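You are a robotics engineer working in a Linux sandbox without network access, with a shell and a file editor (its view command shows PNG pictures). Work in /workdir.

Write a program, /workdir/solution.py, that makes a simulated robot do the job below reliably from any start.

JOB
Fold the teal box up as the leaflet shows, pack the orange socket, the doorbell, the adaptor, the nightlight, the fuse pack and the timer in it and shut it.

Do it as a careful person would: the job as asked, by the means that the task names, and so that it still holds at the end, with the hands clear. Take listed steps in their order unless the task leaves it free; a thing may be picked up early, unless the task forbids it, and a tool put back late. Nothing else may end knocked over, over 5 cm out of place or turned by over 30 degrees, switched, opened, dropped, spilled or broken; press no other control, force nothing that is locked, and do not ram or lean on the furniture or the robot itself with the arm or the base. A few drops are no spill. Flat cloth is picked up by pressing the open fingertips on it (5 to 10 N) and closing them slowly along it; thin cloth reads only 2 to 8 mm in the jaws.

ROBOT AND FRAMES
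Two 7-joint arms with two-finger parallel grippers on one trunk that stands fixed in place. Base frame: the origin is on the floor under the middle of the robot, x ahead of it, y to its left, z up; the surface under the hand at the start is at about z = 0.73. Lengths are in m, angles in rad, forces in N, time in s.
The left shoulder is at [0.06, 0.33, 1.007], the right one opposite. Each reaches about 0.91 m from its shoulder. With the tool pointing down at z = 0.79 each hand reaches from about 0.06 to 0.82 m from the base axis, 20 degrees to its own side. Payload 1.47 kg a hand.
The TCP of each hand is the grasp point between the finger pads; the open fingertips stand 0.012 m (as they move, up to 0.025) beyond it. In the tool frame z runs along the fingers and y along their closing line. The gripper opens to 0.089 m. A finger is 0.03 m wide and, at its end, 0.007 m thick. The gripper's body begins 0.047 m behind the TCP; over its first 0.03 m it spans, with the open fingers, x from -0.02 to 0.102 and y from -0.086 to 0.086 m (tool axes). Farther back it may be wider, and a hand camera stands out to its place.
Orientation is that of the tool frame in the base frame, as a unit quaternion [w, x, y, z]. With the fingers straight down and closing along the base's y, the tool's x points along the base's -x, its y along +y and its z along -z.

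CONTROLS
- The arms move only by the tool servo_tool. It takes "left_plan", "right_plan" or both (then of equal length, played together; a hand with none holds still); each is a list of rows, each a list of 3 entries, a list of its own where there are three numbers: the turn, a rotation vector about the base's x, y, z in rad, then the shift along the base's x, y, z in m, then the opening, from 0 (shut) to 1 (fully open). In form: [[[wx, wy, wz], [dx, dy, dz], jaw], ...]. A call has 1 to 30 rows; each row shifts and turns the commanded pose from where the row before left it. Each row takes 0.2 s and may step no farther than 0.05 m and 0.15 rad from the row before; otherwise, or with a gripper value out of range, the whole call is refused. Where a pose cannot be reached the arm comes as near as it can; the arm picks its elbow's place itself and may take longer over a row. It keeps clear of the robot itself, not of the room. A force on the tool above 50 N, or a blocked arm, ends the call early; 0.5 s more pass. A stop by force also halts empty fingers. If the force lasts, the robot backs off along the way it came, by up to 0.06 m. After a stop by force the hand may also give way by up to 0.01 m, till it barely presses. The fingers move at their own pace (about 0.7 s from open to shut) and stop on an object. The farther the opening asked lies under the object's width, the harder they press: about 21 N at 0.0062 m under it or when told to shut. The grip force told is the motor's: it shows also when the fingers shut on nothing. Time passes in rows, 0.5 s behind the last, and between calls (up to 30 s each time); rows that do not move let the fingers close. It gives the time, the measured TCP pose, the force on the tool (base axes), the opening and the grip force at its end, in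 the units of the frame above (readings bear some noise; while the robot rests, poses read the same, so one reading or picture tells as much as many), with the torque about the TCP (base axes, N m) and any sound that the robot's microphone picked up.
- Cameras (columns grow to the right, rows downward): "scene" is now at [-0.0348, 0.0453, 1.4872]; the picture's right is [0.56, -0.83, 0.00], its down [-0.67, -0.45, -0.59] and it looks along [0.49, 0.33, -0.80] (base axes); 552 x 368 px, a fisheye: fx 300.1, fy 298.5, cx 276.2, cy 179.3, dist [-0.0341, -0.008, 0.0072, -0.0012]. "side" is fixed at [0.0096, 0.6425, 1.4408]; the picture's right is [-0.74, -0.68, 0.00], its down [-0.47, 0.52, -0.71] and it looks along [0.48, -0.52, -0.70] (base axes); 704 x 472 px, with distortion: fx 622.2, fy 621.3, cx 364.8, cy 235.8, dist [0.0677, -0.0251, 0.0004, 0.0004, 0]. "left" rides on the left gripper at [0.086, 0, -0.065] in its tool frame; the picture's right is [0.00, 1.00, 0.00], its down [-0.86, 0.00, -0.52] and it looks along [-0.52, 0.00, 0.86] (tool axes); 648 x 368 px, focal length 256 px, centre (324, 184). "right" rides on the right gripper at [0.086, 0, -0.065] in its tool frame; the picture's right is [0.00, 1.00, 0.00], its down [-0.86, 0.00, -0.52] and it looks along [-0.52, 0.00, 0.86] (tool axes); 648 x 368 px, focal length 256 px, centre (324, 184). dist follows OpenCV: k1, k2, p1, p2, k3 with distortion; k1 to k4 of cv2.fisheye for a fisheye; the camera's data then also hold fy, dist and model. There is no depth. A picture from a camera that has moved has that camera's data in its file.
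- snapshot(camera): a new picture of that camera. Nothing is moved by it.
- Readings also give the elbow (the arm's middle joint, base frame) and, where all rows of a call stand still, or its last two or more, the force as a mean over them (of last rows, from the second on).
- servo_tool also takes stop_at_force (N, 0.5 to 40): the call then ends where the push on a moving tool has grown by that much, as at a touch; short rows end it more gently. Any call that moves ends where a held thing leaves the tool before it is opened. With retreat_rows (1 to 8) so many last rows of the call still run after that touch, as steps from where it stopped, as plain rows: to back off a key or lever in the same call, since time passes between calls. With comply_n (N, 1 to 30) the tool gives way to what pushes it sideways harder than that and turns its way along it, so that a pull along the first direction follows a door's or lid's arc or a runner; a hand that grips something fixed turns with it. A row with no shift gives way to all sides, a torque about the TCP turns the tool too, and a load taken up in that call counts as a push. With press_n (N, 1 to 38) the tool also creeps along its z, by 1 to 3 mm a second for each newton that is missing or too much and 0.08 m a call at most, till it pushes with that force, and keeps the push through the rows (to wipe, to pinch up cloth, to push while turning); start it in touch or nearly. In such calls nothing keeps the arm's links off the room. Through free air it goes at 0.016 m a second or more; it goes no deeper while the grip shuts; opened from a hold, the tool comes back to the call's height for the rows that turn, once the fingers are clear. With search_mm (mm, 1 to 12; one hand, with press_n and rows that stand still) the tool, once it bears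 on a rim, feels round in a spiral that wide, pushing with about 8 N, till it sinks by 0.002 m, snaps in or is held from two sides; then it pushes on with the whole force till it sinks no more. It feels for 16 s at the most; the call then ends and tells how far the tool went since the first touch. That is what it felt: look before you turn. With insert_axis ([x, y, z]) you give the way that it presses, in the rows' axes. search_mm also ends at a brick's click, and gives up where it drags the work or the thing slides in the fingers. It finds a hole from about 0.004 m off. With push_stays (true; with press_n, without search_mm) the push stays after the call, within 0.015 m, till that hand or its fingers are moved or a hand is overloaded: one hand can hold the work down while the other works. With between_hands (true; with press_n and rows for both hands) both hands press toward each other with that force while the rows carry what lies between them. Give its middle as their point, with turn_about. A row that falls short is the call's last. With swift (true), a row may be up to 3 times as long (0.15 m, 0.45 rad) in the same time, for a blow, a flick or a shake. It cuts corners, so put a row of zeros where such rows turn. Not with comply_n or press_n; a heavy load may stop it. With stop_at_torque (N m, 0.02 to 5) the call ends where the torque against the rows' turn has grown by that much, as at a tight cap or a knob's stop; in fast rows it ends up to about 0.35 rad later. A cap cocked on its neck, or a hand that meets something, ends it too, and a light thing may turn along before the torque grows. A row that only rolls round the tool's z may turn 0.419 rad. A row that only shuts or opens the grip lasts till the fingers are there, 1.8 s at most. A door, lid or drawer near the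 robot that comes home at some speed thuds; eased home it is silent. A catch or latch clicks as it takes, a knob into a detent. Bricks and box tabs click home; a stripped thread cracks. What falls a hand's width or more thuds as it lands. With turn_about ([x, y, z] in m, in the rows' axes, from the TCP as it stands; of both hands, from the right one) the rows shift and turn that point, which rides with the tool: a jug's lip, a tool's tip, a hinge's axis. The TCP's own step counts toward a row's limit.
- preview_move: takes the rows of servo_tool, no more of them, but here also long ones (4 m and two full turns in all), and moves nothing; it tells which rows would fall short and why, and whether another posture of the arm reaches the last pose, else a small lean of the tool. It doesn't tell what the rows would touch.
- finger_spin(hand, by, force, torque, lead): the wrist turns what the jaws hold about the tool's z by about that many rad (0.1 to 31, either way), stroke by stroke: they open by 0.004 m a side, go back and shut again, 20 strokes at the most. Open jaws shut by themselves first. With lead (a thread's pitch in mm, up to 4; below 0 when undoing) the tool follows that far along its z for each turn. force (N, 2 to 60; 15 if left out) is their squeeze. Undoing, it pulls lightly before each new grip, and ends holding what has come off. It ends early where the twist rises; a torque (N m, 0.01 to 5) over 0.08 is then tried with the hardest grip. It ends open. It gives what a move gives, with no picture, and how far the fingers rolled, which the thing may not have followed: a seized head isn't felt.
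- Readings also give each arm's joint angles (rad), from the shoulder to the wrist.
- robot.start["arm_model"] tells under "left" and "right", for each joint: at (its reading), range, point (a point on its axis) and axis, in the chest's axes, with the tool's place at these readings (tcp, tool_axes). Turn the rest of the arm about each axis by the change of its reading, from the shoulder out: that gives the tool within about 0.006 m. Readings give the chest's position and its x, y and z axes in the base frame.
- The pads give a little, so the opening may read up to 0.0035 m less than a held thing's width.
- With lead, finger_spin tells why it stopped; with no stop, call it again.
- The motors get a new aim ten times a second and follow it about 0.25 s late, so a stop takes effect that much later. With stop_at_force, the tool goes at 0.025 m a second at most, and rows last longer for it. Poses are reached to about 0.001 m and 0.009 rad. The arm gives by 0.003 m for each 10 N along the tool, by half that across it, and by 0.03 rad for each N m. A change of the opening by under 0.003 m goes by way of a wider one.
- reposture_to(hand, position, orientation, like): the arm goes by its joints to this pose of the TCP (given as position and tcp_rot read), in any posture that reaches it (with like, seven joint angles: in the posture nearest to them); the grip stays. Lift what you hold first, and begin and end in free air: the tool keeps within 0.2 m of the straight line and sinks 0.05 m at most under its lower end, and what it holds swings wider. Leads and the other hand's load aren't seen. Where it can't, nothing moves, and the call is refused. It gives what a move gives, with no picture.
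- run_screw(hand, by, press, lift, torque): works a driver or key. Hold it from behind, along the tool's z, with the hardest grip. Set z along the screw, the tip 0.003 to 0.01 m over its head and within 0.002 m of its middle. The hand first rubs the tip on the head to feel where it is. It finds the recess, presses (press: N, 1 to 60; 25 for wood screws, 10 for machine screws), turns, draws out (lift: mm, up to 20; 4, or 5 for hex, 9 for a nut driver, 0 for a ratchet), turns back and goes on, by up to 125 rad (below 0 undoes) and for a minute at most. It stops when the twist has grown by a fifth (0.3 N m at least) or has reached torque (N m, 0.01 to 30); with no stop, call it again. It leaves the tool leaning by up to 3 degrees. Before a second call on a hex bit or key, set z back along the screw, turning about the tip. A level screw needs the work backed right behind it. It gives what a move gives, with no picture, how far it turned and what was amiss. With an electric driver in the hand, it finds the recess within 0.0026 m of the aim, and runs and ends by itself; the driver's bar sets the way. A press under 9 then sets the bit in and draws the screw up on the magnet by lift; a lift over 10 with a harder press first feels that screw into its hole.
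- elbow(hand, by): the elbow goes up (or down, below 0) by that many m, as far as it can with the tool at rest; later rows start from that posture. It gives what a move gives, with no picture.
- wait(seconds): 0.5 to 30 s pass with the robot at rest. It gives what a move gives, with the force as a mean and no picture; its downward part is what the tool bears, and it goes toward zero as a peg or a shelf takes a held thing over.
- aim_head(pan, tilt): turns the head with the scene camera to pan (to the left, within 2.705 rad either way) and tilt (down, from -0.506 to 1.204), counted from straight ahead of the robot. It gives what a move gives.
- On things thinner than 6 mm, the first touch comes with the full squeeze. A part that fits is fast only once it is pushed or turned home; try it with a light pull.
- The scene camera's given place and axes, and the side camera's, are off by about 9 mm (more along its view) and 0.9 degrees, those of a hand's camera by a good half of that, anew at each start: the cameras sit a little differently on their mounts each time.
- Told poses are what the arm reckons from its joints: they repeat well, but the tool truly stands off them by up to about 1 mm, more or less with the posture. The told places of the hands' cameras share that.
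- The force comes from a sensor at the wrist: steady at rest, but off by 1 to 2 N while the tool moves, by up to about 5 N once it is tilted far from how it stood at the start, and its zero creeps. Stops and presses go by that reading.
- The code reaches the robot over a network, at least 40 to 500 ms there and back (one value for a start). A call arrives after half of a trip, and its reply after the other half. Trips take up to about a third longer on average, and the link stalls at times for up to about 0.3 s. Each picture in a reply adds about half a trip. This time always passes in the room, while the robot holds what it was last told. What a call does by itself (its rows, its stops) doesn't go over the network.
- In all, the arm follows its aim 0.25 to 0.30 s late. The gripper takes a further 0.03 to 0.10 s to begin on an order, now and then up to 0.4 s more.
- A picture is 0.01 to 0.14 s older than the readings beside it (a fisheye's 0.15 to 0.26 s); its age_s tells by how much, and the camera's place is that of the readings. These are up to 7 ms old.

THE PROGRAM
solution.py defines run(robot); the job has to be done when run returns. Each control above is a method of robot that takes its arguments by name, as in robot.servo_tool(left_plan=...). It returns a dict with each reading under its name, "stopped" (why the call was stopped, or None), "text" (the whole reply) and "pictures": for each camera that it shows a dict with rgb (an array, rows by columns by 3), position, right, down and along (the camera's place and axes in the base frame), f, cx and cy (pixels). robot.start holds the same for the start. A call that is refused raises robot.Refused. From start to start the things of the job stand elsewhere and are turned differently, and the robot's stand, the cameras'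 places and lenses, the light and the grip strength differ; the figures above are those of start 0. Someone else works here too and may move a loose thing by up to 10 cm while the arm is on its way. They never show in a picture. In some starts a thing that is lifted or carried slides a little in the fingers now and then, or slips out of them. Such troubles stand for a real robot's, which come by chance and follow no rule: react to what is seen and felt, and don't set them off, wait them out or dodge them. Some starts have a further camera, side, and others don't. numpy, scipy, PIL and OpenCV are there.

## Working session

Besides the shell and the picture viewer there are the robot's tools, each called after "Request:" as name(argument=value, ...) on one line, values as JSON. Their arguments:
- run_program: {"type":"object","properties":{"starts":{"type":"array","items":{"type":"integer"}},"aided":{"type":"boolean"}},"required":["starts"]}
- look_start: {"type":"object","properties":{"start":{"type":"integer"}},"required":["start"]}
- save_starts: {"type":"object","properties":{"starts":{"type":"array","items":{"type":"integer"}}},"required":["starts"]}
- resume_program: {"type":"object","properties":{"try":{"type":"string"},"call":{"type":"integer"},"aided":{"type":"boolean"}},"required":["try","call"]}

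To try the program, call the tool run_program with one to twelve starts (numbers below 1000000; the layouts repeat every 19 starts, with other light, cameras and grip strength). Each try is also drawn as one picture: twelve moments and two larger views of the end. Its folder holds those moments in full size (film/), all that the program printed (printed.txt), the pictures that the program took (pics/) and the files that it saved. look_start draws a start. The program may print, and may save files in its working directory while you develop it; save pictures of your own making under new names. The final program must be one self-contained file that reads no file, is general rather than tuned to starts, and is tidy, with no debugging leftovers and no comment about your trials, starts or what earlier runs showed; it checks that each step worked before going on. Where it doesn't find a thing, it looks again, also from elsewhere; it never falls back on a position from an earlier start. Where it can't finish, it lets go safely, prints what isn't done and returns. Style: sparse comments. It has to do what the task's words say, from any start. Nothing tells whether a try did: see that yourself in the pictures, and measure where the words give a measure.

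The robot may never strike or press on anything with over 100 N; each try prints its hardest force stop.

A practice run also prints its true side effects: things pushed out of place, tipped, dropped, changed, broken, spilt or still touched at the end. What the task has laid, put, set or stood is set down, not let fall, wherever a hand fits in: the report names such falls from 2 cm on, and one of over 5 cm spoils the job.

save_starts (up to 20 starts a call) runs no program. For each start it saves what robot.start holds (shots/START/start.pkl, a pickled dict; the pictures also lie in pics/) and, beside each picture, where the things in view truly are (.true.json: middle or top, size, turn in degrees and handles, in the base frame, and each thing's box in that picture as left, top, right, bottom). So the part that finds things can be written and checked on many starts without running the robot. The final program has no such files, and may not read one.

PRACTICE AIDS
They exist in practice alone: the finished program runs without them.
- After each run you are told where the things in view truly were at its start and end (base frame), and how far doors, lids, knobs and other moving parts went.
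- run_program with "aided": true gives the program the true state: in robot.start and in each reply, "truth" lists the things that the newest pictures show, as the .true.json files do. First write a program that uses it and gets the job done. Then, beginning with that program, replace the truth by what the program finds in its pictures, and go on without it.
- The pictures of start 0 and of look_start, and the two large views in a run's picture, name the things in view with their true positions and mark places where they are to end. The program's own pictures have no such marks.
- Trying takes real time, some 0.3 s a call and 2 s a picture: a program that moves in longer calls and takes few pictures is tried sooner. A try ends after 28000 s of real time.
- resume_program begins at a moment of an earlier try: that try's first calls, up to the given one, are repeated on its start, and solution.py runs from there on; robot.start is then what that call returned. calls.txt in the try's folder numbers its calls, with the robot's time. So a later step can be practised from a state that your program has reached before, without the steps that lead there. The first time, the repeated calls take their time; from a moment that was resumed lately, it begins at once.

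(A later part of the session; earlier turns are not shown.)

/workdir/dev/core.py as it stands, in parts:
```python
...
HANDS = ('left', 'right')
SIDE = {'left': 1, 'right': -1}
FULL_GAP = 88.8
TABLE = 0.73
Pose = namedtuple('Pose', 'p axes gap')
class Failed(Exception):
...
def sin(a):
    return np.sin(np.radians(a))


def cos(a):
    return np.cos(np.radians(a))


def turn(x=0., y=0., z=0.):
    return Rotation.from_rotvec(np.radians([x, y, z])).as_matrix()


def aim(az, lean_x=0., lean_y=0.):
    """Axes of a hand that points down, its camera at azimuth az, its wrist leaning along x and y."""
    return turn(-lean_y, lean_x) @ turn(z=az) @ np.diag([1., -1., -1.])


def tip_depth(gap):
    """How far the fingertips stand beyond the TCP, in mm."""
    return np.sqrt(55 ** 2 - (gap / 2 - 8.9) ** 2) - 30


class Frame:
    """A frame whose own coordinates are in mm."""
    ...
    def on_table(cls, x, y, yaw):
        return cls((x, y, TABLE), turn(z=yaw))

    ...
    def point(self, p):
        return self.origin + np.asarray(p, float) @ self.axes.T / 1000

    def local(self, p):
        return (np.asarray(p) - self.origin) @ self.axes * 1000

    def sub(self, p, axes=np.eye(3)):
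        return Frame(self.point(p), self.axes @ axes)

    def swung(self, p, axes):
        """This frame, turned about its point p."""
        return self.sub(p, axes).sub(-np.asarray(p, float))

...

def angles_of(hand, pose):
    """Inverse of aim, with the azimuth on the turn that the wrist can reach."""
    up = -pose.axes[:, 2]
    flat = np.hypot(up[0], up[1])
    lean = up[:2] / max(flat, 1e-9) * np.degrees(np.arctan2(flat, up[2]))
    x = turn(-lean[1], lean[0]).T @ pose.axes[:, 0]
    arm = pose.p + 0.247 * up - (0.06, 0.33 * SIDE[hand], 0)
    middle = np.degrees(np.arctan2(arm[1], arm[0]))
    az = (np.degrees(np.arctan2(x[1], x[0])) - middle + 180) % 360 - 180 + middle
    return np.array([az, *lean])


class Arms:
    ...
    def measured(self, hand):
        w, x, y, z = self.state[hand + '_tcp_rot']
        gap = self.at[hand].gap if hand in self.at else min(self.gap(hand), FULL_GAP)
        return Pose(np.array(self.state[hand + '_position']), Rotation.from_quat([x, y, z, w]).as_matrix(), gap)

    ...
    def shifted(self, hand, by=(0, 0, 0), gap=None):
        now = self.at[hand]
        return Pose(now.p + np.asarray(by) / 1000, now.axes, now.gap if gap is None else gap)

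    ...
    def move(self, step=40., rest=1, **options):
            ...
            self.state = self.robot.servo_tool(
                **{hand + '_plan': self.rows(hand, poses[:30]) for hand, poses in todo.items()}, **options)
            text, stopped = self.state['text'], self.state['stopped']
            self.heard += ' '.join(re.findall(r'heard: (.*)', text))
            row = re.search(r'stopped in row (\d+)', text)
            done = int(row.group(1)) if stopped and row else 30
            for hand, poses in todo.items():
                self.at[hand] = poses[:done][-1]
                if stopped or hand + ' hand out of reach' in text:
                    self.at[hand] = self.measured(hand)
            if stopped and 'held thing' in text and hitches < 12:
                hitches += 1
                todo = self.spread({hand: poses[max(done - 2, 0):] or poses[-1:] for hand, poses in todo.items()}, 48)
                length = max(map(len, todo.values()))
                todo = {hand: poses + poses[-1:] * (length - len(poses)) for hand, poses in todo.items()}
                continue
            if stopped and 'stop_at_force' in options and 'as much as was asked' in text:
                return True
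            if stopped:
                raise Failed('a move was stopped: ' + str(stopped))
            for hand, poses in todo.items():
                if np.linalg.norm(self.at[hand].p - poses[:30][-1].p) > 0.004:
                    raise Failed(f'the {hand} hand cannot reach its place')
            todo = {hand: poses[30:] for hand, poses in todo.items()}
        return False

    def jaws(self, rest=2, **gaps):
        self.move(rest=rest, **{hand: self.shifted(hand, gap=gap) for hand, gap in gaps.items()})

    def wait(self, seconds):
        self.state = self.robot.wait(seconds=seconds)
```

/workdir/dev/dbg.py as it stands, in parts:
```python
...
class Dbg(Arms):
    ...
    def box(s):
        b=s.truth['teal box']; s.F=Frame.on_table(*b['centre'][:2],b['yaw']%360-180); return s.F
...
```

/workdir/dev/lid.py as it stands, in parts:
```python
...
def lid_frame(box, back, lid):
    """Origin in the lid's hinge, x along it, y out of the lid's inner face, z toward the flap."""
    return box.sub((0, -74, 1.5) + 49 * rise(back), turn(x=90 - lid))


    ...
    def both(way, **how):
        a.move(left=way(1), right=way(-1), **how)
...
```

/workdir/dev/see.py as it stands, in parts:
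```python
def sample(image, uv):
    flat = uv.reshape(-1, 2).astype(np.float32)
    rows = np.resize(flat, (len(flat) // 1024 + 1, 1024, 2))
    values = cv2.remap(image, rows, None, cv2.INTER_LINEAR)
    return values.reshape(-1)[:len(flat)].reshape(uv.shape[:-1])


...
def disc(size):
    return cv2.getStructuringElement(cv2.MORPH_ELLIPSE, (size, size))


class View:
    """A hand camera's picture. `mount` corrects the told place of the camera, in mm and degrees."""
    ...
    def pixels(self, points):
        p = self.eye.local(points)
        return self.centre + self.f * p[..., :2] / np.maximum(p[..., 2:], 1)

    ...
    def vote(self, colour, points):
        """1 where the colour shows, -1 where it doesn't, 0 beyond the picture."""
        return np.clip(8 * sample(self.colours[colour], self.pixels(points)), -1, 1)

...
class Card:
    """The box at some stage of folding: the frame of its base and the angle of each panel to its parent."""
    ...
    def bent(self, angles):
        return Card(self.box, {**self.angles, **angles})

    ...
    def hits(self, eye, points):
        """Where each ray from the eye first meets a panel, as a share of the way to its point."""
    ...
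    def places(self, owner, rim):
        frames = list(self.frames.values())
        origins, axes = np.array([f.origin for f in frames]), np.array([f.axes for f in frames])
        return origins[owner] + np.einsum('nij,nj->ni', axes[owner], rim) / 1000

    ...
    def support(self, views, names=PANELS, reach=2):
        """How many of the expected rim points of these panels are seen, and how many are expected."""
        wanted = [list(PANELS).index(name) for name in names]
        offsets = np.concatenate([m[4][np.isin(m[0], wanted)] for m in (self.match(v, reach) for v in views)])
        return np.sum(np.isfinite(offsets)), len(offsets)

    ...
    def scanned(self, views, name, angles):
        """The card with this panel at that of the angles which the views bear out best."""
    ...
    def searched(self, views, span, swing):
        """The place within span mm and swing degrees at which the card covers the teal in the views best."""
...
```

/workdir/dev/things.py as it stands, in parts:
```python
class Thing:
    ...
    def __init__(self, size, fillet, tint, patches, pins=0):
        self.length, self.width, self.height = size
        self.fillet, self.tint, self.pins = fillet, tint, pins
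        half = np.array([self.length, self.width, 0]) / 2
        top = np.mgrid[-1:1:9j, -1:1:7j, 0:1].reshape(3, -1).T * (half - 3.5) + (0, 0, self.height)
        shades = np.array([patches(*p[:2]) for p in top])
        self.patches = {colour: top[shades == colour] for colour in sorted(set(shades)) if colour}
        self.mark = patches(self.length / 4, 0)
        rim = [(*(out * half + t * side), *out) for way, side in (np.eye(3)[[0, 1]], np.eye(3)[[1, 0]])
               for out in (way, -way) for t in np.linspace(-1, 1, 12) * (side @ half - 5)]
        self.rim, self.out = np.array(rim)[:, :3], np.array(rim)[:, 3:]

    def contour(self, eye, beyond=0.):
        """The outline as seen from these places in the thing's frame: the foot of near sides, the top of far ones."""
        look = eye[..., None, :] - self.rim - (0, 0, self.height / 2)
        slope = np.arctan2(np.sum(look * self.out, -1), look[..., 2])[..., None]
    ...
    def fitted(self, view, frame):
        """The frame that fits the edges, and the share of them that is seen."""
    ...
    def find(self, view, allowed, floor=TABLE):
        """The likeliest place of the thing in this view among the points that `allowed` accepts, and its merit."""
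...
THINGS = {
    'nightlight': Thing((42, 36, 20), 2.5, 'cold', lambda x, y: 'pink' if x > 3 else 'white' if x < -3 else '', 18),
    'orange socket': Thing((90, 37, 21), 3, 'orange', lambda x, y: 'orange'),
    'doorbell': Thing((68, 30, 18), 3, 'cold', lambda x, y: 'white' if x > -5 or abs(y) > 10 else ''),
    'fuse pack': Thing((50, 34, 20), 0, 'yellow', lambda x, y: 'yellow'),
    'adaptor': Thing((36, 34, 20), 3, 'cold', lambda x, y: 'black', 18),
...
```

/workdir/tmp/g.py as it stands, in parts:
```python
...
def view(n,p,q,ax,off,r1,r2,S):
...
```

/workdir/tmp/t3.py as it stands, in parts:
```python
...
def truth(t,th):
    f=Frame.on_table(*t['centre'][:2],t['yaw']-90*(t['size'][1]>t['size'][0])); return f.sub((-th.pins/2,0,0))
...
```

```bash
cd /workdir; cat > tmp/t5.py <<'E'
import sys,pickle,time,json
exec(open('dev/core.py').read()+open('dev/see.py').read()+open('dev/things.py').read())
rows=[]
for s in (0,2,5,16):
    sh=pickle.load(open(f'runs/039_start{s}/shots.pkl','rb'))
    views=[View(h,c,np.zeros(6)) for t,h,c,p,tr in sh]
    T={t['name']:t for x in sh for t in x[4]}
    b=T['teal box']; m={h:np.zeros(6) for h in HANDS}
    Card(Frame.on_table(*b['centre'][:2],b['yaw']-180)).fitted(views,mounts=m,reaches=(14,8,4,2))
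    grid=np.mgrid[0.95:0.05:-0.004,0.7:-0.6:-0.004,0:1].transpose(1,2,3,0)[:,:,0]+(0,0,TABLE)
    r=[]
    for ks in ((0,1),(2,3)):
        im=np.zeros(grid.shape,'f'); n=np.zeros(grid.shape[:2],'f')
        for k in ks:
            v=views[k]; uv=v.pixels(grid); w=sample(v.clear,uv)
            im+=np.stack([sample(c,uv) for c in cv2.split(v.rgb)],-1)*w[...,None]; n+=w
        r.append(im/np.maximum(n,1e-3)[...,None])
    wood=np.max([v.vote('wood',grid) for v in views[:4]],0)>0
    teal=np.max([sample(v.teal,v.pixels(grid)) for v in views[:4]],0)>0.12
    r.append(np.dstack([wood*255,teal*255,wood*0]))
    rows.append(np.hstack(r))
cv2.imwrite('tmp/a.png',np.vstack(rows)[...,::-1].clip(0,255).astype('u1'))
import glob
for s in range(19):
    T={t['name']:t for f in glob.glob(f'shots/{s}/pics/*.true.json') for t in json.load(open(f))['things']}
    b=T['teal box']
    print(s,np.round(b['centre'][:2],3),round(b['yaw']%360-180),' '.join(f"{n[:3]}({T[n]['centre'][0]:.2f},{T[n]['centre'][1]:.2f},{(T[n]['yaw']-90*(T[n]['size'][1]>T[n]['size'][0]))%360:.0f})" for n in THINGS if n in T), [k for k in T if k not in THINGS and 'teal' not in k])
E
python3 tmp/t5.py
```

```text
0 [0.36  0.038] -6 nig(0.39,0.36,300) ora(0.27,0.31,277) doo(0.37,0.27,12) fus(0.61,0.22,81) ada(0.49,0.38,159) tim(0.52,0.25,346) ['box leaflet']
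1 [ 0.466 -0.061] 0 nig(0.61,0.28,245) ora(0.26,0.15,95) doo(0.58,0.17,186) fus(0.39,0.26,184) ada(0.32,0.35,67) tim(0.39,0.19,93) []
2 [ 0.483 -0.193] -1 nig(0.71,-0.04,115) ora(0.50,0.07,190) doo(0.56,0.18,115) fus(0.39,0.17,71) ada(0.73,0.12,290) tim(0.61,0.03,171) []
3 [ 0.452 -0.196] 17 nig(0.31,0.11,89) ora(0.39,0.07,91) doo(0.52,0.03,76) fus(0.65,0.15,340) ada(0.52,0.12,131) tim(0.63,-0.03,173) []
4 [ 0.539 -0.127] -33 nig(0.67,0.07,298) ora(0.55,0.26,310) doo(0.41,0.04,212) fus(0.56,0.12,111) ada(0.76,0.21,48) tim(0.47,0.14,272) []
5 [ 0.459 -0.228] 32 nig(0.35,-0.04,183) ora(0.62,0.21,11) doo(0.40,0.10,233) fus(0.48,0.02,196) ada(0.62,0.09,12) tim(0.61,0.00,302) []
6 [ 0.382 -0.167] -1 nig(0.36,0.26,63) ora(0.26,0.19,290) doo(0.55,0.19,46) fus(0.46,0.15,202) ada(0.51,0.03,327) tim(0.37,0.15,43) ['box leaflet']
7 [ 0.486 -0.064] 13 nig(0.58,0.42,264) ora(0.31,0.35,290) doo(0.64,0.29,266) fus(0.50,0.32,260) ada(0.45,0.16,1) tim(0.53,0.20,248) []
8 [ 0.486 -0.101] 5 nig(0.71,0.19,127) ora(0.35,0.18,282) doo(0.59,0.11,271) fus(0.47,0.29,95) ada(0.43,0.14,61) tim(0.54,0.34,291) []
9 [ 0.422 -0.035] 5 nig(0.32,0.34,30) ora(0.42,0.26,180) doo(0.43,0.38,269) fus(0.47,0.21,182) ada(0.62,0.31,91) tim(0.54,0.21,358) []
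10 [ 0.503 -0.128] -7 nig(0.50,0.16,59) ora(0.59,0.26,273) doo(0.40,0.19,311) fus(0.52,0.28,288) ada(0.68,0.13,215) tim(0.58,0.11,253) []
11 [ 0.6   -0.181] 3 nig(0.56,0.23,74) ora(0.41,0.00,177) doo(0.39,0.14,220) fus(0.46,0.25,252) ada(0.51,0.12,91) tim(0.65,0.09,78) []
12 [ 0.525 -0.052] 37 nig(0.68,0.28,353) ora(0.41,0.30,152) doo(0.43,0.19,75) fus(0.51,0.32,240) ada(0.53,0.19,176) tim(0.63,0.16,235) []
13 [ 0.41  -0.159] 23 nig(0.54,0.25,191) ora(0.33,0.07,308) doo(0.49,0.07,299) fus(0.38,0.20,275) ada(0.48,0.16,253) tim(0.58,0.05,301) []
14 [ 0.446 -0.164] -13 nig(0.33,0.08,61) ora(0.50,0.21,281) doo(0.39,0.17,346) fus(0.46,0.10,304) ada(0.56,0.12,190) tim(0.65,0.19,127) []
15 [ 0.343 -0.042] -9 nig(0.50,0.17,207) ora(0.30,0.17,61) doo(0.36,0.36,283) fus(0.42,0.24,116) ada(0.23,0.14,108) tim(0.62,0.22,86) ['box leaflet']
16 [0.402 0.021] 26 nig(0.28,0.35,273) ora(0.33,0.21,208) doo(0.56,0.16,256) fus(0.50,0.29,300) ada(0.65,0.25,75) tim(0.44,0.19,203) []
17 [ 0.386 -0.214] -9 nig(0.57,-0.05,189) ora(0.26,-0.01,7) doo(0.46,0.03,75) fus(0.53,0.25,149) ada(0.49,0.14,319) tim(0.33,0.14,46) []
18 [ 0.434 -0.07 ] -4 nig(0.65,0.23,207) ora(0.42,0.16,11) doo(0.48,0.30,294) fus(0.55,0.18,206) ada(0.38,0.32,359) tim(0.66,0.13,40) []
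```

View /workdir/tmp/a.png

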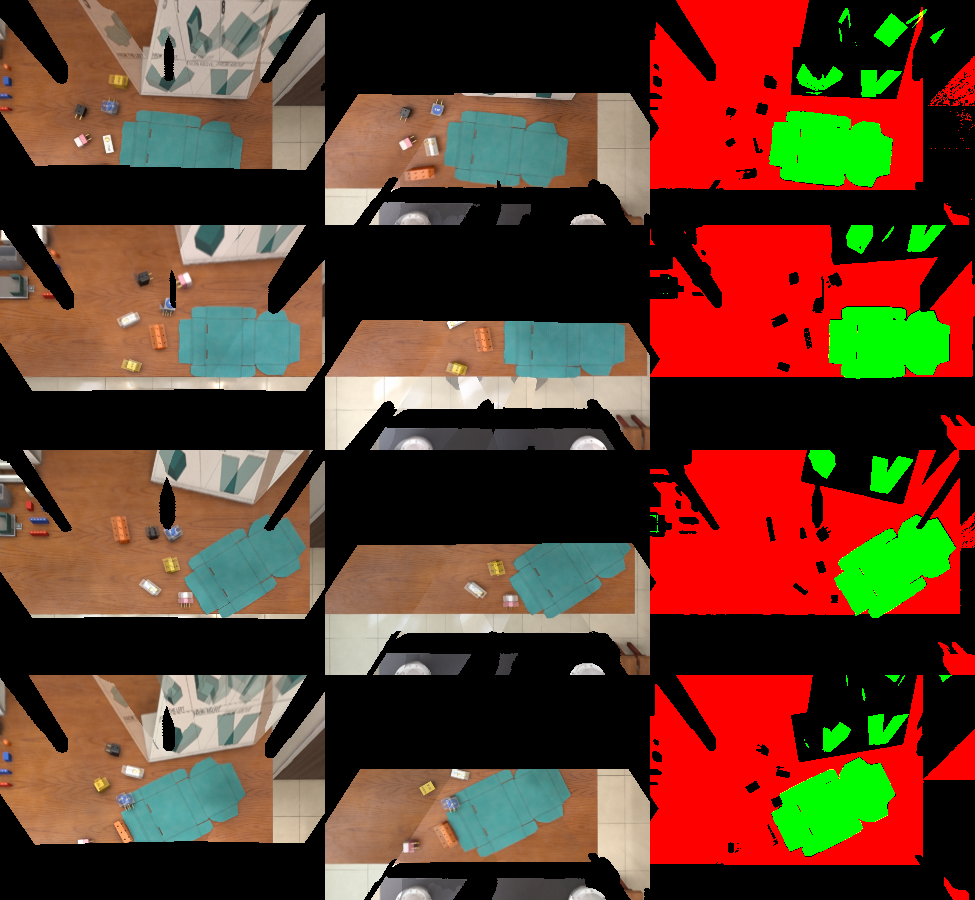

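```bash
cd /workdir; cat > dev/table.py <<'E'


PLAN = np.mgrid[0.1:0.95:0.005, -0.55:0.6:0.005, 0:1].transpose(1, 2, 3, 0)[:, :, 0] + (0, 0, TABLE)


class Table:
    """The bare table top on PLAN, its near edge, and the leaflet that stands at the back of it."""

    def __init__(self, views, card):
        votes = np.array([view.vote('wood', PLAN) * sample(view.clear, view.pixels(PLAN)) for view in views])
        covered = np.isfinite(card.hits(card.box.point((0, 0, 1e4)), PLAN.reshape(-1, 3))).reshape(PLAN.shape[:2])
        self.bare = cv2.morphologyEx(((votes.max(0) > 0) | covered).astype(np.uint8), cv2.MORPH_CLOSE, disc(3))
        x, y = PLAN[:, 0, 0], PLAN[0, :, 1]
        self.edge = np.median(x[cv2.morphologyEx(self.bare, cv2.MORPH_OPEN, disc(5)).argmax(0)][abs(y - 0.1) < 0.35])
        paper = (votes.min(0) < 0) & (self.bare == 0) & (x > self.edge + 0.2)[:, None]
        paper = cv2.morphologyEx(paper.astype(np.uint8), cv2.MORPH_OPEN, disc(13))
        foot = np.where(paper.any(0) & (y > -0.4), x[paper.argmax(0)] - 0.0025, np.inf)
        lines = [(at, slope) for at in np.arange(self.edge + 0.23, 0.93, 0.003) for slope in np.arange(-0.5, 0.5, 0.02)]
        on = max((abs(at + slope * y - foot) < 0.006 for at, slope in lines), key=np.sum)
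        if on.sum() < 30:
            raise Failed('the leaflet was not found')
        self.line = np.polyfit(y[on], foot[on], 1)
        left = y[np.flatnonzero(np.convolve(on, np.ones(9), 'same') > 6).max()] + 0.035
        across, up = np.mgrid[left:left - 0.47:-0.01, 0:0.28:0.01].reshape(2, -1)
        self.leaflet = np.stack([self.foot(across) + 0.3 * up, across, TABLE + up], 1)

    def foot(self, y):
        return np.polyval(self.line, y)
E
cat > tmp/t6.py <<'E'
import sys,pickle,time,json,glob
exec(''.join(open(f'dev/{n}.py').read() for n in ('core','see','things','table')))
np.set_printoptions(precision=3,suppress=True,linewidth=200)
out={}
for s in range(19):
    st=pickle.load(open(f'shots/{s}/start.pkl','rb'))
    T={t['name']:t for f in glob.glob(f'shots/{s}/pics/*.true.json') for t in json.load(open(f))['things']}
    b=T['teal box']; card=Card(Frame.on_table(*b['centre'][:2],b['yaw']-180))
    views=[View(h,st['pictures'][h],np.zeros(6)) for h in HANDS]
    if s in (0,2,5,16):
        sh=pickle.load(open(f'runs/039_start{s}/shots.pkl','rb')); v2=[View(h,c,np.zeros(6)) for t,h,c,p,tr in sh[:4]]
        card.fitted(v2,mounts={h:np.zeros(6) for h in HANDS},reaches=(14,8,4,2))
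        t0=time.time(); t=Table(v2,card); print('  full',s,round(t.edge,3),t.line,t.leaflet[0],round(time.time()-t0,2))
    try:
        t=Table(views,card); print(s,round(t.edge,3),t.line,t.leaflet[0],[st[h+'_position'][:2] for h in HANDS]); out[s]=(t.line,t.leaflet[0,1])
    except Failed as e: print(s,e)
    if s==0: print(T['box leaflet']); print([(k,v.get('now')) for k,v in T.items() if 'teal' in k])
pickle.dump(out,open('tmp/leaflets.pkl','wb'))
E
python3 tmp/t6.py
```

```text
  full 0 0.205 [0.045 0.567] [0.573 0.145 0.73 ] 0.22
0 0.235 [0.035 0.571] [0.576 0.15  0.73 ] [[0.4418, 0.4639], [0.4544, 0.0873]]
{'name': 'box leaflet', 'centre': [0.658, -0.075, 0.863], 'size': [0.42, 0.193, 0.265], 'yaw': -92.0, 'tilt': 0, 'foot_top_z': [0.73, 0.995], 'box': [0, 187, 158, 368]}
[('teal box', None), ('teal box inside', None), ('teal box left front ear', -0.0), ('teal box left side', 0.0), ('teal box front wall', -0.0), ('teal box wall top', -0.0), ('teal box inner wall', -0.0), ('teal box left back ear', 0.0), ('teal box back wall', -0.0)]
1 0.33 [-0.02   0.631] [0.629 0.065 0.73 ] [[0.4271, 0.4475], [0.4626, 0.0157]]
  full 2 0.345 [-0.073  0.79 ] [ 0.791 -0.015  0.73 ] 0.16
2 0.345 [-0.158  0.77 ] [ 0.776 -0.04   0.73 ] [[0.4158, 0.2015], [0.4377, -0.1507]]
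3 0.315 [-0.138  0.719] [0.709 0.07  0.73 ] [[0.4927, 0.2058], [0.4246, -0.1841]]
4 0.345 [-0.195  0.779] [0.768 0.06  0.73 ] [[0.4845, 0.2246], [0.4443, -0.1293]]
  full 5 0.295 [0.202 0.801] [0.924 0.61  0.73 ] 0.15
5 0.315 [0.181 0.794] [0.814 0.11  0.73 ] [[0.4406, 0.1417], [0.4255, -0.1821]]
6 0.275 [0.266 0.66 ] [0.684 0.09  0.73 ] [[0.388, 0.2518], [0.4553, -0.0837]]
7 0.275 [0.083 0.691] [0.704 0.165 0.73 ] [[0.2462, 0.6847], [0.388, -0.0533]]
8 0.295 [-0.119  0.666] [0.654 0.1   0.73 ] [[0.4665, 0.2877], [0.3795, -0.0958]]
9 0.325 [0.253 0.656] [0.713 0.225 0.73 ] [[0.4466, 0.4401], [0.4624, -0.0268]]
10 0.295 [0.037 0.794] [0.8   0.165 0.73 ] [[0.4062, 0.2215], [0.3869, -0.0611]]
11 0.32 [0.072 0.785] [0.788 0.045 0.73 ] [[0.4554, 0.2771], [0.4258, -0.1807]]
12 0.375 [-0.046  0.803] [0.79  0.265 0.73 ] [[0.4961, 0.3151], [0.4818, -0.1003]]
13 0.335 [-0.222  0.61 ] [ 0.623 -0.06   0.73 ] [[0.4877, 0.2165], [0.436, -0.1564]]
14 0.3 [-0.192  0.664] [0.656 0.04  0.73 ] [[0.411, 0.2118], [0.4469, -0.1197]]
15 0.235 [-0.163  0.597] [0.573 0.145 0.73 ] [[0.498, 0.4032], [0.4611, -0.028]]
  full 16 0.205 [-0.162  0.622] [0.603 0.115 0.73 ] 0.17
16 0.28 [-0.146  0.625] [0.608 0.115 0.73 ] [[0.4312, 0.4738], [0.3907, -0.0283]]
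17 0.3 [-0.159  0.671] [0.658 0.08  0.73 ] [[0.4096, 0.2151], [0.4205, -0.1933]]
18 0.355 [-0.22   0.792] [0.766 0.115 0.73 ] [[0.5285, 0.3419], [0.4601, -0.0504]]
```

```bash
cd /workdir; python3 - <<'E'
s=open('dev/table.py').read()
s=s.replace("""        if on.sum() < 30:
            raise Failed('the leaflet was not found')
""","""        if on.sum() < 30:
            raise Failed('the leaflet was not found')
        on &= abs(y - np.median(y[on])) < 0.3
""")
open('dev/table.py','w').write(s)
E
grep -h -A14 "over" runs/01[0-3]_start9/log.txt | grep -E "^\[.*\] [0-9]+,[0-9]+|touch" | head -14 | cut -c1-230 | sed 's/  */ /g'; sed -n '/^def run/,$p' runs/035_start9/solution.py runs/036_start9/solution.py | head -40;  sed -n '/^def run/,$p' runs/037_start9/solution.py; sed -n '/^def run/,$p' runs/024_start9/solution.py; head -5 runs/038_start9/calls.txt | cut -c1-200; tail -3 runs/038_start9/calls.txt | cut -c1-200; python3 - <<'E'
import json,glob
print(sorted({t['name'] for f in glob.glob('/workdir/shots/*/pics/*.true.json') for t in json.load(open(f))['things']}))
E
```

```text
[12.1] touch |l tcp [127.9 1.4 31.3] err [0. 0. 0.] F [-0.5 0.1 2. ] gap 44.4 || touch
[13.5] touch |r tcp [-126.8 -0.5 30.8] err [0. 0. 0.] F [-0.6 -0.9 1.9] gap 44.4 || touch
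[16.4] 0,0 |l tcp [121.7 1.1 31.8] err [ 0.8 -0.3 0.1] F [ 1.7 -0.2 -0.3] gap 45.3 |r tcp [-121.3 -0.2 30.9] err [-1.5 0.3 -0.3] F [-1.9 -0.1 0.4] gap 44.7
[17.6] 3,0 |l tcp [121.8 2.7 32.4] err [3.9 1.3 0.7] F [ 5.3 -0.1 -0.1] gap 45.9 |r tcp [-119.6 -0.2 30.7] err [-2.7 0.4 -0.5] F [-6.4 0.3 1.6] gap 45.6
[19.1] 4,3 |l tcp [121.6 2.6 36.1] err [4.7 1.3 1.4] F [ 6.3 -0. -0.2] gap 45.9 |r tcp [-119. -0.9 32.5] err [-3.2 -0.4 -1.7] F [-6.8 0.2 -0.3] gap 45.6
[20.8] 6,7 |l tcp [121.6 3.3 40.7] err [6.6 2. 2. ] F [ 8.1 -0.4 0. ] gap 46.8 |r tcp [-118.5 -1.2 36.3] err [-4.6 -0.6 -1.9] F [-8.4 -0.3 -0.7] gap 46.5
[25.3] 10,22 |l tcp [121.1 5.1 56.8] err [10.2 3.7 3.1] F [12.7 -0.1 0.1] gap 48.0 |r tcp [-116.6 -0.8 50.5] err [-6.8 -0.3 -2.7] F [-12.9 -0.2 -0.6] gap 47.1
[12.3] touch |l tcp [127.4 1.7 31.3] err [0. 0. 0.] F [-0.4 -0.3 0.4] gap 44.4 || touch
[13.8] touch |r tcp [-128.2 -1. 30.9] err [0. 0. 0.] F [-0.4 -1. 1.5] gap 44.4 || touch
[15.7] 0,0 x0.0 |l tcp [121.4 1.8 31.5] err [ 1. 0.1 -0.1] F [ 1.1 -0.2 -0.2] gap 44.7 |r tcp [-122. -0.8 31. ] err [-0.9 0.3 -0.2] F [-1.4 -0.2 0.3] gap 44.4
[16.6] 8,0 x4.5 |l tcp [121. 3.4 32.7] err [5. 1.7 1.1] F [ 6.1 -0.3 -0.1] gap 45.9 |r tcp [-119.8 -0.5 30.8] err [-3.1 0.6 -0.4] F [-7.5 -0.1 2.8] gap 45.9
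[17.5] 12,0 x8.0 |l tcp [121. 4.5 34. ] err [8.5 2.8 2.4] F [ 9.4 -0.5 0.4] gap 46.8 |r tcp [-118.6 -0.8 30.5] err [-5.4 0.3 -0.7] F [-10.9 0.9 3.9] gap 46.8
[18.9] 14,5 x10.8 |l tcp [120.8 5.4 39.1] err [11.2 3.7 2.5] F [11.9 -0.2 0. ] gap 47.7 |r tcp [-117.2 -2.1 33.5] err [-6.8 -1.1 -2.7] F [-12.4 0.3 -0.4] gap 47.1
[19.8] 19,7 x15.6 |l tcp [119.5 6.1 40.1] err [14.6 4.4 3.8] F [16.3 -0. -0.1] gap 48.9 |r tcp [-115.5 -1.7 35.8] err [-9.9 -0.7 -3.9] F [-16.9 -0.4 0.1] gap 48.3
def run(robot):
    a=Dbg(robot); a.look('side','scene'); box=a.box()
    a.move(right=box.pose((0,-330,250),aim(0)))
    fold_wings(a,box)
    leave_front(a,box); take_front(a,box,-30)
    fold_flap(a,box); squeeze_flap(a,box)
    a.move(right=Pose(np.array([0.35,-0.42,1.0]),aim(0),0))
    goal=Frame.on_table(0.38,-0.06,90)
    turn_box(a,box,goal,-30); leave_front(a,goal,-30)
    a.move(left=a.shifted('left',(0,0,100)))
    a.look('side','scene'); box=a.box()
    pack(a,box)
    a.look('side','scene'); box=a.box()
    shut_lid(a,box)
import re
import time
from collections import namedtuple

import cv2
import numpy as np
from scipy.optimize import least_squares
from scipy.spatial.transform import Rotation

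HANDS = ('left', 'right')
SIDE = {'left': 1, 'right': -1}
FULL_GAP = 88.8
TABLE = 0.73

Pose = namedtuple('Pose', 'p axes gap')


class Failed(Exception):
    pass


def sin(a):
    return np.sin(np.radians(a))


def cos(a):
def run(robot):
    a=Dbg(robot); a.look('side','scene'); box=a.box()
    pack(a,box)
    a.look('side','scene'); box=a.box()
    shut_lid(a,box)
def run(robot):
    b=Bot(robot); b.look('side'); b.frame(); P=b.pose; U=0; tipc=(0,0,25); h='left'
    back1(b)
1 6.9 s servo_tool
2 8.6 s servo_tool
3 10.9 s servo_tool
4 12.3 s servo_tool
5 13.8 s servo_tool
406 891.3 s snapshot
407 891.5 s snapshot
408 891.7 s snapshot
['adaptor', 'box leaflet', 'doorbell', 'fuse pack', 'nightlight', 'orange socket', 'teal box', 'teal box back wall', 'teal box front wall', 'teal box inner wall', 'teal box inside', 'teal box left back ear', 'teal box left front ear', 'teal box left side', 'teal box lid', 'teal box right back ear', 'teal box right front ear', 'teal box right lid wing', 'teal box right side', 'teal box wall top', 'timer']
```

```bash
cd /workdir; python3 - <<'E'
import json,glob
T={t['name']:t for f in glob.glob('/workdir/shots/9/pics/*.true.json') for t in json.load(open(f))['things']}
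for k,t in T.items():
    if 'teal' in k: print({a:b for a,b in t.items() if a!='box'})
E
cat runs/038_start9/log.txt | grep -v "^\[" | tail -3; grep -B1 -A3 "front\|beside\|untip" runs/035_start9/log.txt | cut -c1-170 | sed 's/  */ /g' | head -30
```

```text
{'name': 'teal box', 'centre': [0.422, -0.035, 0.731], 'size': [0.183, 0.148, 0.003], 'yaw': -175.0, 'tilt': 0, 'foot_top_z': [0.73, 0.733]}
{'name': 'teal box inside', 'top': [0.422, -0.037, 0.733], 'size': [0.156, 0.111], 'yaw': -175.0}
{'name': 'teal box left side', 'centre': [0.538, -0.025, 0.731], 'moves': 'turns', 'axis': [0.09, -1.0, 0.0], 'pivot': [0.513, -0.027, 0.731], 'now': 0.0, 'shut_open': [90.0, 0.0]}
{'name': 'teal box front wall', 'centre': [0.413, 0.063, 0.731], 'moves': 'turns', 'axis': [1.0, 0.09, 0.0], 'pivot': [0.416, 0.039, 0.731], 'now': -0.0, 'shut_open': [90.0, 0.0]}
{'name': 'teal box back wall', 'centre': [0.431, -0.133, 0.731], 'moves': 'turns', 'axis': [-1.0, -0.09, 0.0], 'pivot': [0.429, -0.109, 0.731], 'now': -0.0, 'shut_open': [90.0, 0.0]}
{'name': 'teal box left front ear', 'centre': [0.529, 0.075, 0.731], 'handles': [[0.517, 0.097, 0.731]], 'moves': 'turns', 'axis': [1.0, 0.09, 0.0], 'pivot': [0.532, 0.046, 0.731], 'now': -0.0, 'shut_open': [90.0, 0.0]}
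{'name': 'teal box left back ear', 'centre': [0.546, -0.122, 0.731], 'handles': [[0.539, -0.144, 0.731]], 'moves': 'turns', 'axis': [-1.0, -0.09, 0.0], 'pivot': [0.545, -0.095, 0.731], 'now': 0.0, 'shut_open': [90.0, 0.0]}
{'name': 'teal box wall top', 'centre': [0.411, 0.091, 0.731], 'moves': 'turns', 'axis': [1.0, 0.09, 0.0], 'pivot': [0.411, 0.088, 0.731], 'now': -0.0, 'shut_open': [90.0, 0.0]}
{'name': 'teal box inner wall', 'centre': [0.408, 0.118, 0.731], 'handles': [[0.407, 0.135, 0.731]], 'moves': 'turns', 'axis': [1.0, 0.09, 0.0], 'pivot': [0.411, 0.094, 0.731], 'now': -0.0, 'shut_open': [90.0, 0.0]}
{'name': 'teal box right side', 'centre': [0.306, -0.045, 0.731], 'moves': 'turns', 'axis': [-0.09, 1.0, 0.0], 'pivot': [0.331, -0.043, 0.731], 'now': 0.0, 'shut_open': [90.0, 0.0]}
     [0.369, -0.065, 0.731] -91.0 0 bw=87.6 fw=89.5 iw=96.8 lbe=89.7 llw=87.8 ls=89.6 l=94.6 lf=85.1 rbe=89.7 rfe=89.6 rlw=87.8 rs=89.6 wt=82.3
     [0.369, -0.065, 0.731] -91.0 0 bw=87.6 fw=89.5 iw=96.8 lbe=89.7 llw=87.8 ls=89.6 l=94.6 lf=85.1 rbe=89.7 rfe=89.6 rlw=87.8 rs=89.6 wt=82.3
     [0.369, -0.065, 0.731] -91.0 0 bw=87.6 fw=89.5 iw=96.8 lbe=89.7 llw=87.8 ls=89.6 l=94.6 lf=85.1 rbe=89.7 rfe=89.6 rlw=87.8 rs=89.6 wt=82.3
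 [0.36, -0.032, 0.797] 180.0 39 fw=89.6 iw=98.1 lbe=97.1 lfe=89.6 ls=89.4 rbe=98.7 rs=89.6 wt=82.4
[427.3] beside |r [ 97. -62.5 297.1] e[-0.1 0.5 0.3] F[-0.1 0.2 -0.9] gap 60.3
 [0.36, -0.032, 0.797] 180.0 39 fw=89.6 iw=98.1 lbe=97.1 ls=89.4 rbe=98.7 rs=89.6 wt=82.4
[428.9] astride |r [ 52. -59.5 282.5] e[-0.3 -0.4 0.7] F[-0.2 0.1 -0.8] gap 60.3
[431.7] pinch |r [ 53.6 -59.3 286.1] e[ 0.1 -0.3 0.8] F[-0. -0.1 -0.3] gap 2.7
--
 [0.439, -0.032, 0.797] 180.0 40 fw=89.6 iw=98.1 ls=89.4 l=5.0 lf=1.1 rbe=98.7 rs=89.5 wt=82.3
[460.1] beside |r [-151. -36.1 297.6] e[-1.2 1. 0.8] F[ 0.4 -0.5 0.1] gap 60.0
 [0.44, -0.032, 0.798] 180.0 40 fw=89.6 iw=98.1 lbe=97.0 ls=89.4 rbe=98.7 rs=89.5 wt=82.3
[461.6] astride |r [-105.9 -42. 282.7] e[-0.7 0.6 0.9] F[ 0.4 -0.4 0.2] gap 60.0
[464.2] pinch |r [-107.1 -41.3 286.3] e[-0.7 0.9 1. ] F[ 0. -0.7 1. ] gap 2.7
--
[488.3] |r [ 1.6 -308.6 255.7] e[1.6 1.4 1.4] F[ 0.3 -0.1 0.1] gap 0.0
[491.4] untip |l [-0.7 70.3 42.4] e[-0.7 -1.2 1.6] F[-0.8 0.9 5.1] gap 9.6
[494.3] |l [-1.3 71.3 90. ] e[-1.3 -0.2 -0.2] F[-0.2 0.7 0.3] gap 35.7
[496.6] |l [-78. 70.9 89.3] e[-1.1 -0.6 0.1] F[-0.1 0.5 0.1] gap 39.6
[499.5] front |l [-52.5 71.4 45. ] e[-1.1 -0.1 0. ] F[-0.3 0.5 0.3] gap 9.6
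[502.0] |r [ 1.3 -214.2 168.3] e[1.3 1.3 1.6] F[-0.2 0.2 -0.4] gap 60.3
[504.7] pinch |r [ 1.3 -216.7 171.4] e[1.3 1.1 1.8] F[-0.1 0. -0.6] gap 3.3
[510.4] roll |r [ 1.4 -176.9 140.2] e[1.4 1.4 1.5] F[ 0.8 -0.8 1.2] gap 3.3
--
 [0.379, -0.062, 0.731] -90.0 0 fw=89.5 iw=96.7 lbe=91.7 lfe=89.6 ls=89.2 rbe=93.3 rs=91.6 wt=82.4
[701.1] beside |l [ 148. -169.8 127.5] e[-0.7 1.3 0.4] F[ 0.9 -0.2 0.3] gap 0.0 |r [-150. -171.7 128.4] e[-1.3 -0.6 1.3] F[ 0.2 0. -0.2] gap 0.0
 [0.379, -0.062, 0.731] -90.0 0 bw=6.7 lbe=91.7 llw=55.0 ls=89.2 l=23.5 lf=67.1 rbe=93.3 rlw=54.8
[705.4] wings |l [ 111.5 -152.3 141.4] e[-0.9 1.2 -0. ] F[0.6 0.4 0.6] gap 0.0 |r [-113.7 -154.3 142.2] e[-1.3 -0.8 0.8] F[-0. 0.3 -0.7] gap 0.0
 [0.379, -0.062, 0.731] -90.0 0 bw=6.7 lbe=91.7 llw=55.0 ls=89.2 l=23.5 lf=67.1 rbe=93.3 rlw=54.8
```

```bash
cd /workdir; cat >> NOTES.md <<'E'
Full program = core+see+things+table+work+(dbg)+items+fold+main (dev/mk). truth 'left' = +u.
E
python3 - <<'E'
s=open('dev/things.py').read()
s=s.replace("""        self.rim, self.out = np.array(rim)[:, :3], np.array(rim)[:, 3:]

    def contour""","""        self.rim, self.out = np.array(rim)[:, :3], np.array(rim)[:, 3:]
        ends = [(self.length / 2 + x, y, 12) for x in np.linspace(0, pins, 4) for y in (-10, 0, 10)]
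        self.shell = np.vstack([self.rim + (0, 0, self.height), ends])

    def contour""")
open('dev/things.py','w').write(s)
s=open('dev/core.py').read()
s=s.replace("""def angles_of(hand, pose):""","""def raised(pose, by):
    return pose._replace(p=pose.p + (0, 0, by / 1000))


def drawn_back(pose, by):
    return pose._replace(p=pose.p - pose.axes[:, 2] * by / 1000)


def wrist_of(hand, pose):
    \"\"\"The wrist's place, counted from the shoulder.\"\"\"
    return pose.p - 0.247 * pose.axes[:, 2] - (0.06, 0.33 * SIDE[hand], 1.007)


def within_reach(hand, pose):
    wrist = wrist_of(hand, pose)
    axial, radial = wrist @ pose.axes[:, 2], np.linalg.norm(np.cross(wrist, pose.axes[:, 2]))
    twist = angles_of(hand, pose)[0] - np.degrees(np.arctan2(wrist[1], wrist[0]))
    return np.hypot(axial, radial - 0.076) < 0.63 and np.linalg.norm(wrist) > 0.24 and abs(twist) < 150


def clearance(pose, points):
    \"\"\"Roughly how far the nearest of the points is from the hand, in mm.\"\"\"
    x, y, z = Frame(pose.p, pose.axes).local(points).T
    behind = tip_depth(pose.gap) - z
    fingers = np.maximum.reduce([abs(x) - 16, abs(y) - pose.gap / 2 - 7 - 0.44 * np.maximum(behind, 0), -behind])
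    body = np.maximum.reduce([abs(x) - 30, abs(y) - 60 - pose.gap / 3, 66 - behind])
    camera = np.maximum.reduce([abs(x - 55) - 55, abs(y) - 40, 68 - behind])
    return min(fingers.min(), body.min(), camera.min())


def angles_of(hand, pose):""")
s=s.replace("""    arm = pose.p + 0.247 * up - (0.06, 0.33 * SIDE[hand], 0)
    middle = np.degrees(np.arctan2(arm[1], arm[0]))
""","""    wrist = wrist_of(hand, pose)
    middle = np.degrees(np.arctan2(wrist[1], wrist[0]))
""")
s=s.replace("""    def jaws(self, rest=2""","""    def both(self, way, **options):
        \"\"\"Moves both hands; `way` gives each its way from its side, 1 for the left and -1 for the right.\"\"\"
        return self.move(left=way(1), right=way(-1), **options)

    def travel(self, **ways):
        \"\"\"A move through free air, after which the hands' places are reckoned anew.\"\"\"
        self.move(rest=2, **ways)
        self.at.update({hand: self.measured(hand) for hand in ways})

    def lifted(self, hand, height):
        \"\"\"The pose straight above the present one with the TCP at least that high over the table.\"\"\"
        return raised(self.at[hand], max(0, height - (self.at[hand].p[2] - TABLE) * 1000))

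    def jaws(self, rest=2""")
open('dev/core.py','w').write(s)
E
cat > dev/work.py <<'E'


def over(x, y, height, az):
    return Pose(np.array([x, y, TABLE + height / 1000]), aim(az), FULL_GAP)


class Job(Arms):
    """The arms, and what is known of the cameras, the table, the box and the things."""

    def __init__(self, robot):
        super().__init__(robot)
        self.mounts = {hand: np.zeros(6) for hand in HANDS}
        self.card = self.table = None
        self.places, self.packed = {}, []

    @property
    def box(self):
        return self.card.box

    def view(self, hand):
        return View(hand, self.robot.snapshot(camera=hand)['pictures'][hand], self.mounts[hand])

    def views_from(self, **ways):
        self.travel(**ways)
        return [self.view(hand) for hand in ways]

    def survey(self):
        """Finds the blank, calibrates the cameras on it, and finds the table's bounds and the things."""
        views = self.views_from(left=over(0.40, 0.22, 270, -179), right=over(0.40, -0.17, 270, 179))
        views += self.views_from(left=over(0.50, 0.22, 290, 0), right=over(0.50, -0.17, 290, 0))
        for attempt in range(3):
            card = Card(Frame.on_table(0.45, -0.1, 0)).searched(views, 170, 180).searched(views, 24, 6)
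            x, y = np.clip(card.box.origin[:2] - (0.03, 0), (0.36, -0.22), (0.48, 0.05))
            views += self.views_from(left=over(x, y + 0.12, 170 + 30 * attempt, 80),
                                     right=over(x, y - 0.2, 170 + 30 * attempt, -80))
            self.card = card.fitted(views, mounts=self.mounts, reaches=(14, 8, 4, 2))
            seen, expected = self.card.support(views)
            if seen > 0.6 * expected > 300:
                break
        else:
            raise Failed('the flat box was not found')
        self.table = Table(views, self.card)
        for name in THINGS:
            if not self.spot(name, views):
                self.search(name)

    def spot(self, name, views, around=None):
        """Looks for the thing in these views, if given within 0.15 m of a point, and notes its place."""
        def allowed(points):
            x, y = points[..., 0], points[..., 1]
            on_table = (x > self.table.edge - 0.03) & ((x < self.table.foot(y)) | (y > self.table.leaflet[0, 1] - 0.05))
            return on_table & (around is None or np.linalg.norm(points - around, axis=-1) < 0.15)
        merit, frame = max((THINGS[name].find(view, allowed) for view in views), key=lambda pair: pair[0])
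        if merit > 0.85:
            self.places[name] = frame
        return merit > 0.85

    def search(self, name):
        for x, y, az in ((0.45, 0.25, 0), (0.45, 0.35, 80), (0.55, 0.3, 0), (0.42, 0.2, -90), (0.42, 0.2, -150),
                         (0.42, 0.05, -150), (0.48, 0.05, -20)):
            if self.spot(name, self.views_from(left=[self.lifted('left', 250), over(x, y, 250, az)])):
                return
        raise Failed(f'the {name} was not found')

    def measure(self, scans, views=None):
        """Fits the box to pictures from both hands. `scans` gives the angles that some panels may stand at."""
        views = views or [self.view(hand) for hand in HANDS]
        card = self.card
        for span in (0, 24, 120):
            if span:
                card = self.card.searched(views, span, span / 4).searched(views, 16, 4)
            card = card.fitted(views, reaches=(10, 5))
            for name, angles in scans.items():
                card = card.scanned(views, name, angles)
            card = card.fitted(views, [name for name in PANELS if name in scans or card.angles[name]], reaches=(6, 3, 2))
            seen, expected = card.support(views)
            if seen > 0.6 * expected:
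                self.card = card
                return card.angles
        raise Failed('the box was lost from sight')
E
cat > dev/items.py <<'E'


Grip = namedtuple('Grip', 'az lean tilt')

# Where the middle of each body goes (u, v, yaw), how the jaws take it, and from how far it is pushed there.
SLOTS = {'nightlight': (41, -50, 0, 0, 27),
         'orange socket': (-36, -49.5, 0, 0, 27),
         'doorbell': (-5, 44.5, 0, 90, 0),
         'fuse pack': (-4, -0.5, 90, 0, 0),
         'adaptor': (-63, 4, 0, 0, 0),
         'timer': (59, 10, 180, 0, 0)}


def span_of(thing, grip):
    return thing.length if grip.az % 180 else thing.width


def hand_at(thing, frame, grip, spare=None):
    """The hand's pose on a thing: open by `spare` mm more than it needs, or else gripping."""
    span = span_of(thing, grip)
    low = 16 * sin(abs(grip.lean)) + (span / 2 + 15) * sin(abs(grip.tilt))
    axes = turn(z=grip.az) @ aim(0, grip.lean, grip.tilt)
    return frame.pose((0, 0, max(9, 4 + low)), axes, span + (spare or 0), grip=spare is None)


def obstacles(job, but):
    things = [frame.point(THINGS[name].shell) for name, frame in job.places.items() if name != but]
    walls = [job.card.frames[name].point(panel.rim) for name, panel in PANELS.items()]
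    points = np.vstack([job.table.leaflet, *things, *walls])
    return points[points[:, 2] > TABLE + 0.008]


def best_grip(job, name, to_pack):
    """The best grip on the thing where it lies, or None. To pack it, the hand has to stand upright."""
    thing, frame, points = THINGS[name], job.places[name], obstacles(job, name)
    if to_pack:
        grips = [Grip(SLOTS[name][3] + az, 0, 0) for az in (0, 180)]
    else:
        grips = [Grip(az, lean, tilt) for az in range(0, 360, 180 if thing.pins or thing.length > 70 else 90)
                 for lean in (0, -12, 12, -24, 24, -36) for tilt in (0, -10, 10)]
    ranked = []
    for grip in grips:
        pose = hand_at(thing, frame, grip, 12)
        room = clearance(pose, points)
        if room > 2 and within_reach('left', pose) and within_reach('left', drawn_back(pose, 120)):
            cost = abs(grip.lean) + 4 * abs(grip.tilt) + abs(angles_of('left', pose)[0] + 20) / 20 - 2 * min(room, 12)
            ranked.append((cost, grip))
    return min(ranked)[1] if ranked else None


def holds(job, name, grip):
    return abs(job.gap('left') + 1 - span_of(THINGS[name], grip)) < 4.5


def take(job, name, to_pack):
    """Picks the thing up and gives the grip, or None if there is no such grip on it where it now lies."""
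    thing = THINGS[name]
    for attempt in range(6):
        grip, last = best_grip(job, name, to_pack), job.places[name]
        if grip is None:
            return None
        for back in (120, 40):
            pose = drawn_back(hand_at(thing, job.places[name], grip, 12), back)
            views = job.views_from(left=[job.lifted('left', back + 30), pose] if back > 40 else pose)
            if not job.spot(name, views, last.origin):
                job.search(name)
                break
            turned = job.places[name].yaw - last.yaw
            if not thing.pins and cos(turned) < 0:
                job.places[name] = job.places[name].sub((0, 0, 0), turn(z=180))
                turned += 180
            if np.linalg.norm(job.places[name].origin - last.origin) > 0.012 or cos(turned) < cos(12):
                break
            last = job.places[name]
        else:
            pose = hand_at(thing, last, grip, 12)
            job.move(left=drawn_back(pose, 25), step=15, rest=0)
            if not job.move(left=pose, stop_at_force=5):
                job.move(left=hand_at(thing, last, grip), rest=3)
                if holds(job, name, grip):
                    return grip
                job.jaws(left=pose.gap)
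            job.move(left=drawn_back(pose, 40), step=15)
    raise Failed(f'the {name} could not be picked up')


def set_down(job, name, grip, frame):
    """Lowers the held thing till it touches and lets go, unless it has met something well above its place."""
    thing = THINGS[name]
    pose = hand_at(thing, frame, grip)
    job.move(left=raised(pose, 26), step=15, rest=0)
    job.move(left=raised(pose, -4), stop_at_force=4)
    if job.at['left'].p[2] > pose.p[2] + 0.014 and holds(job, name, grip):
        return False
    job.jaws(left=span_of(thing, grip) + 4)
    job.move(left=drawn_back(job.at['left'], 28), step=15, rest=0)
    job.places[name] = frame
    return True


def free_spot(job, name, grip):
    """A place out of the way of the folding, with room around it for the fingers."""
    thing, points, start = THINGS[name], obstacles(job, name), job.places[name].origin
    points = points[points[:, 1] > 0.1]
    room = cv2.distanceTransform(job.table.bare, cv2.DIST_L2, 3) * 0.005
    x, y = PLAN[..., 0], PLAN[..., 1]
    usable = (y > 0.27) & (y < 0.46) & (x > max(0.3, job.table.edge + 0.05)) & (x < 0.72) & (room > 0.02)
    ranked = []
    for point in PLAN[::3, ::3][usable[::3, ::3]]:
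        for az in (0, -45, -90, 45):
            frame = Frame(point, turn(z=az - grip.az))
            poses = [hand_at(thing, frame, g, 12) for g in (grip, Grip(SLOTS[name][3] + grip.az // 180 * 180, 0, 0))]
            if not (within_reach('left', poses[0]) and np.linalg.norm(wrist_of('left', poses[1])) > 0.25):
                continue
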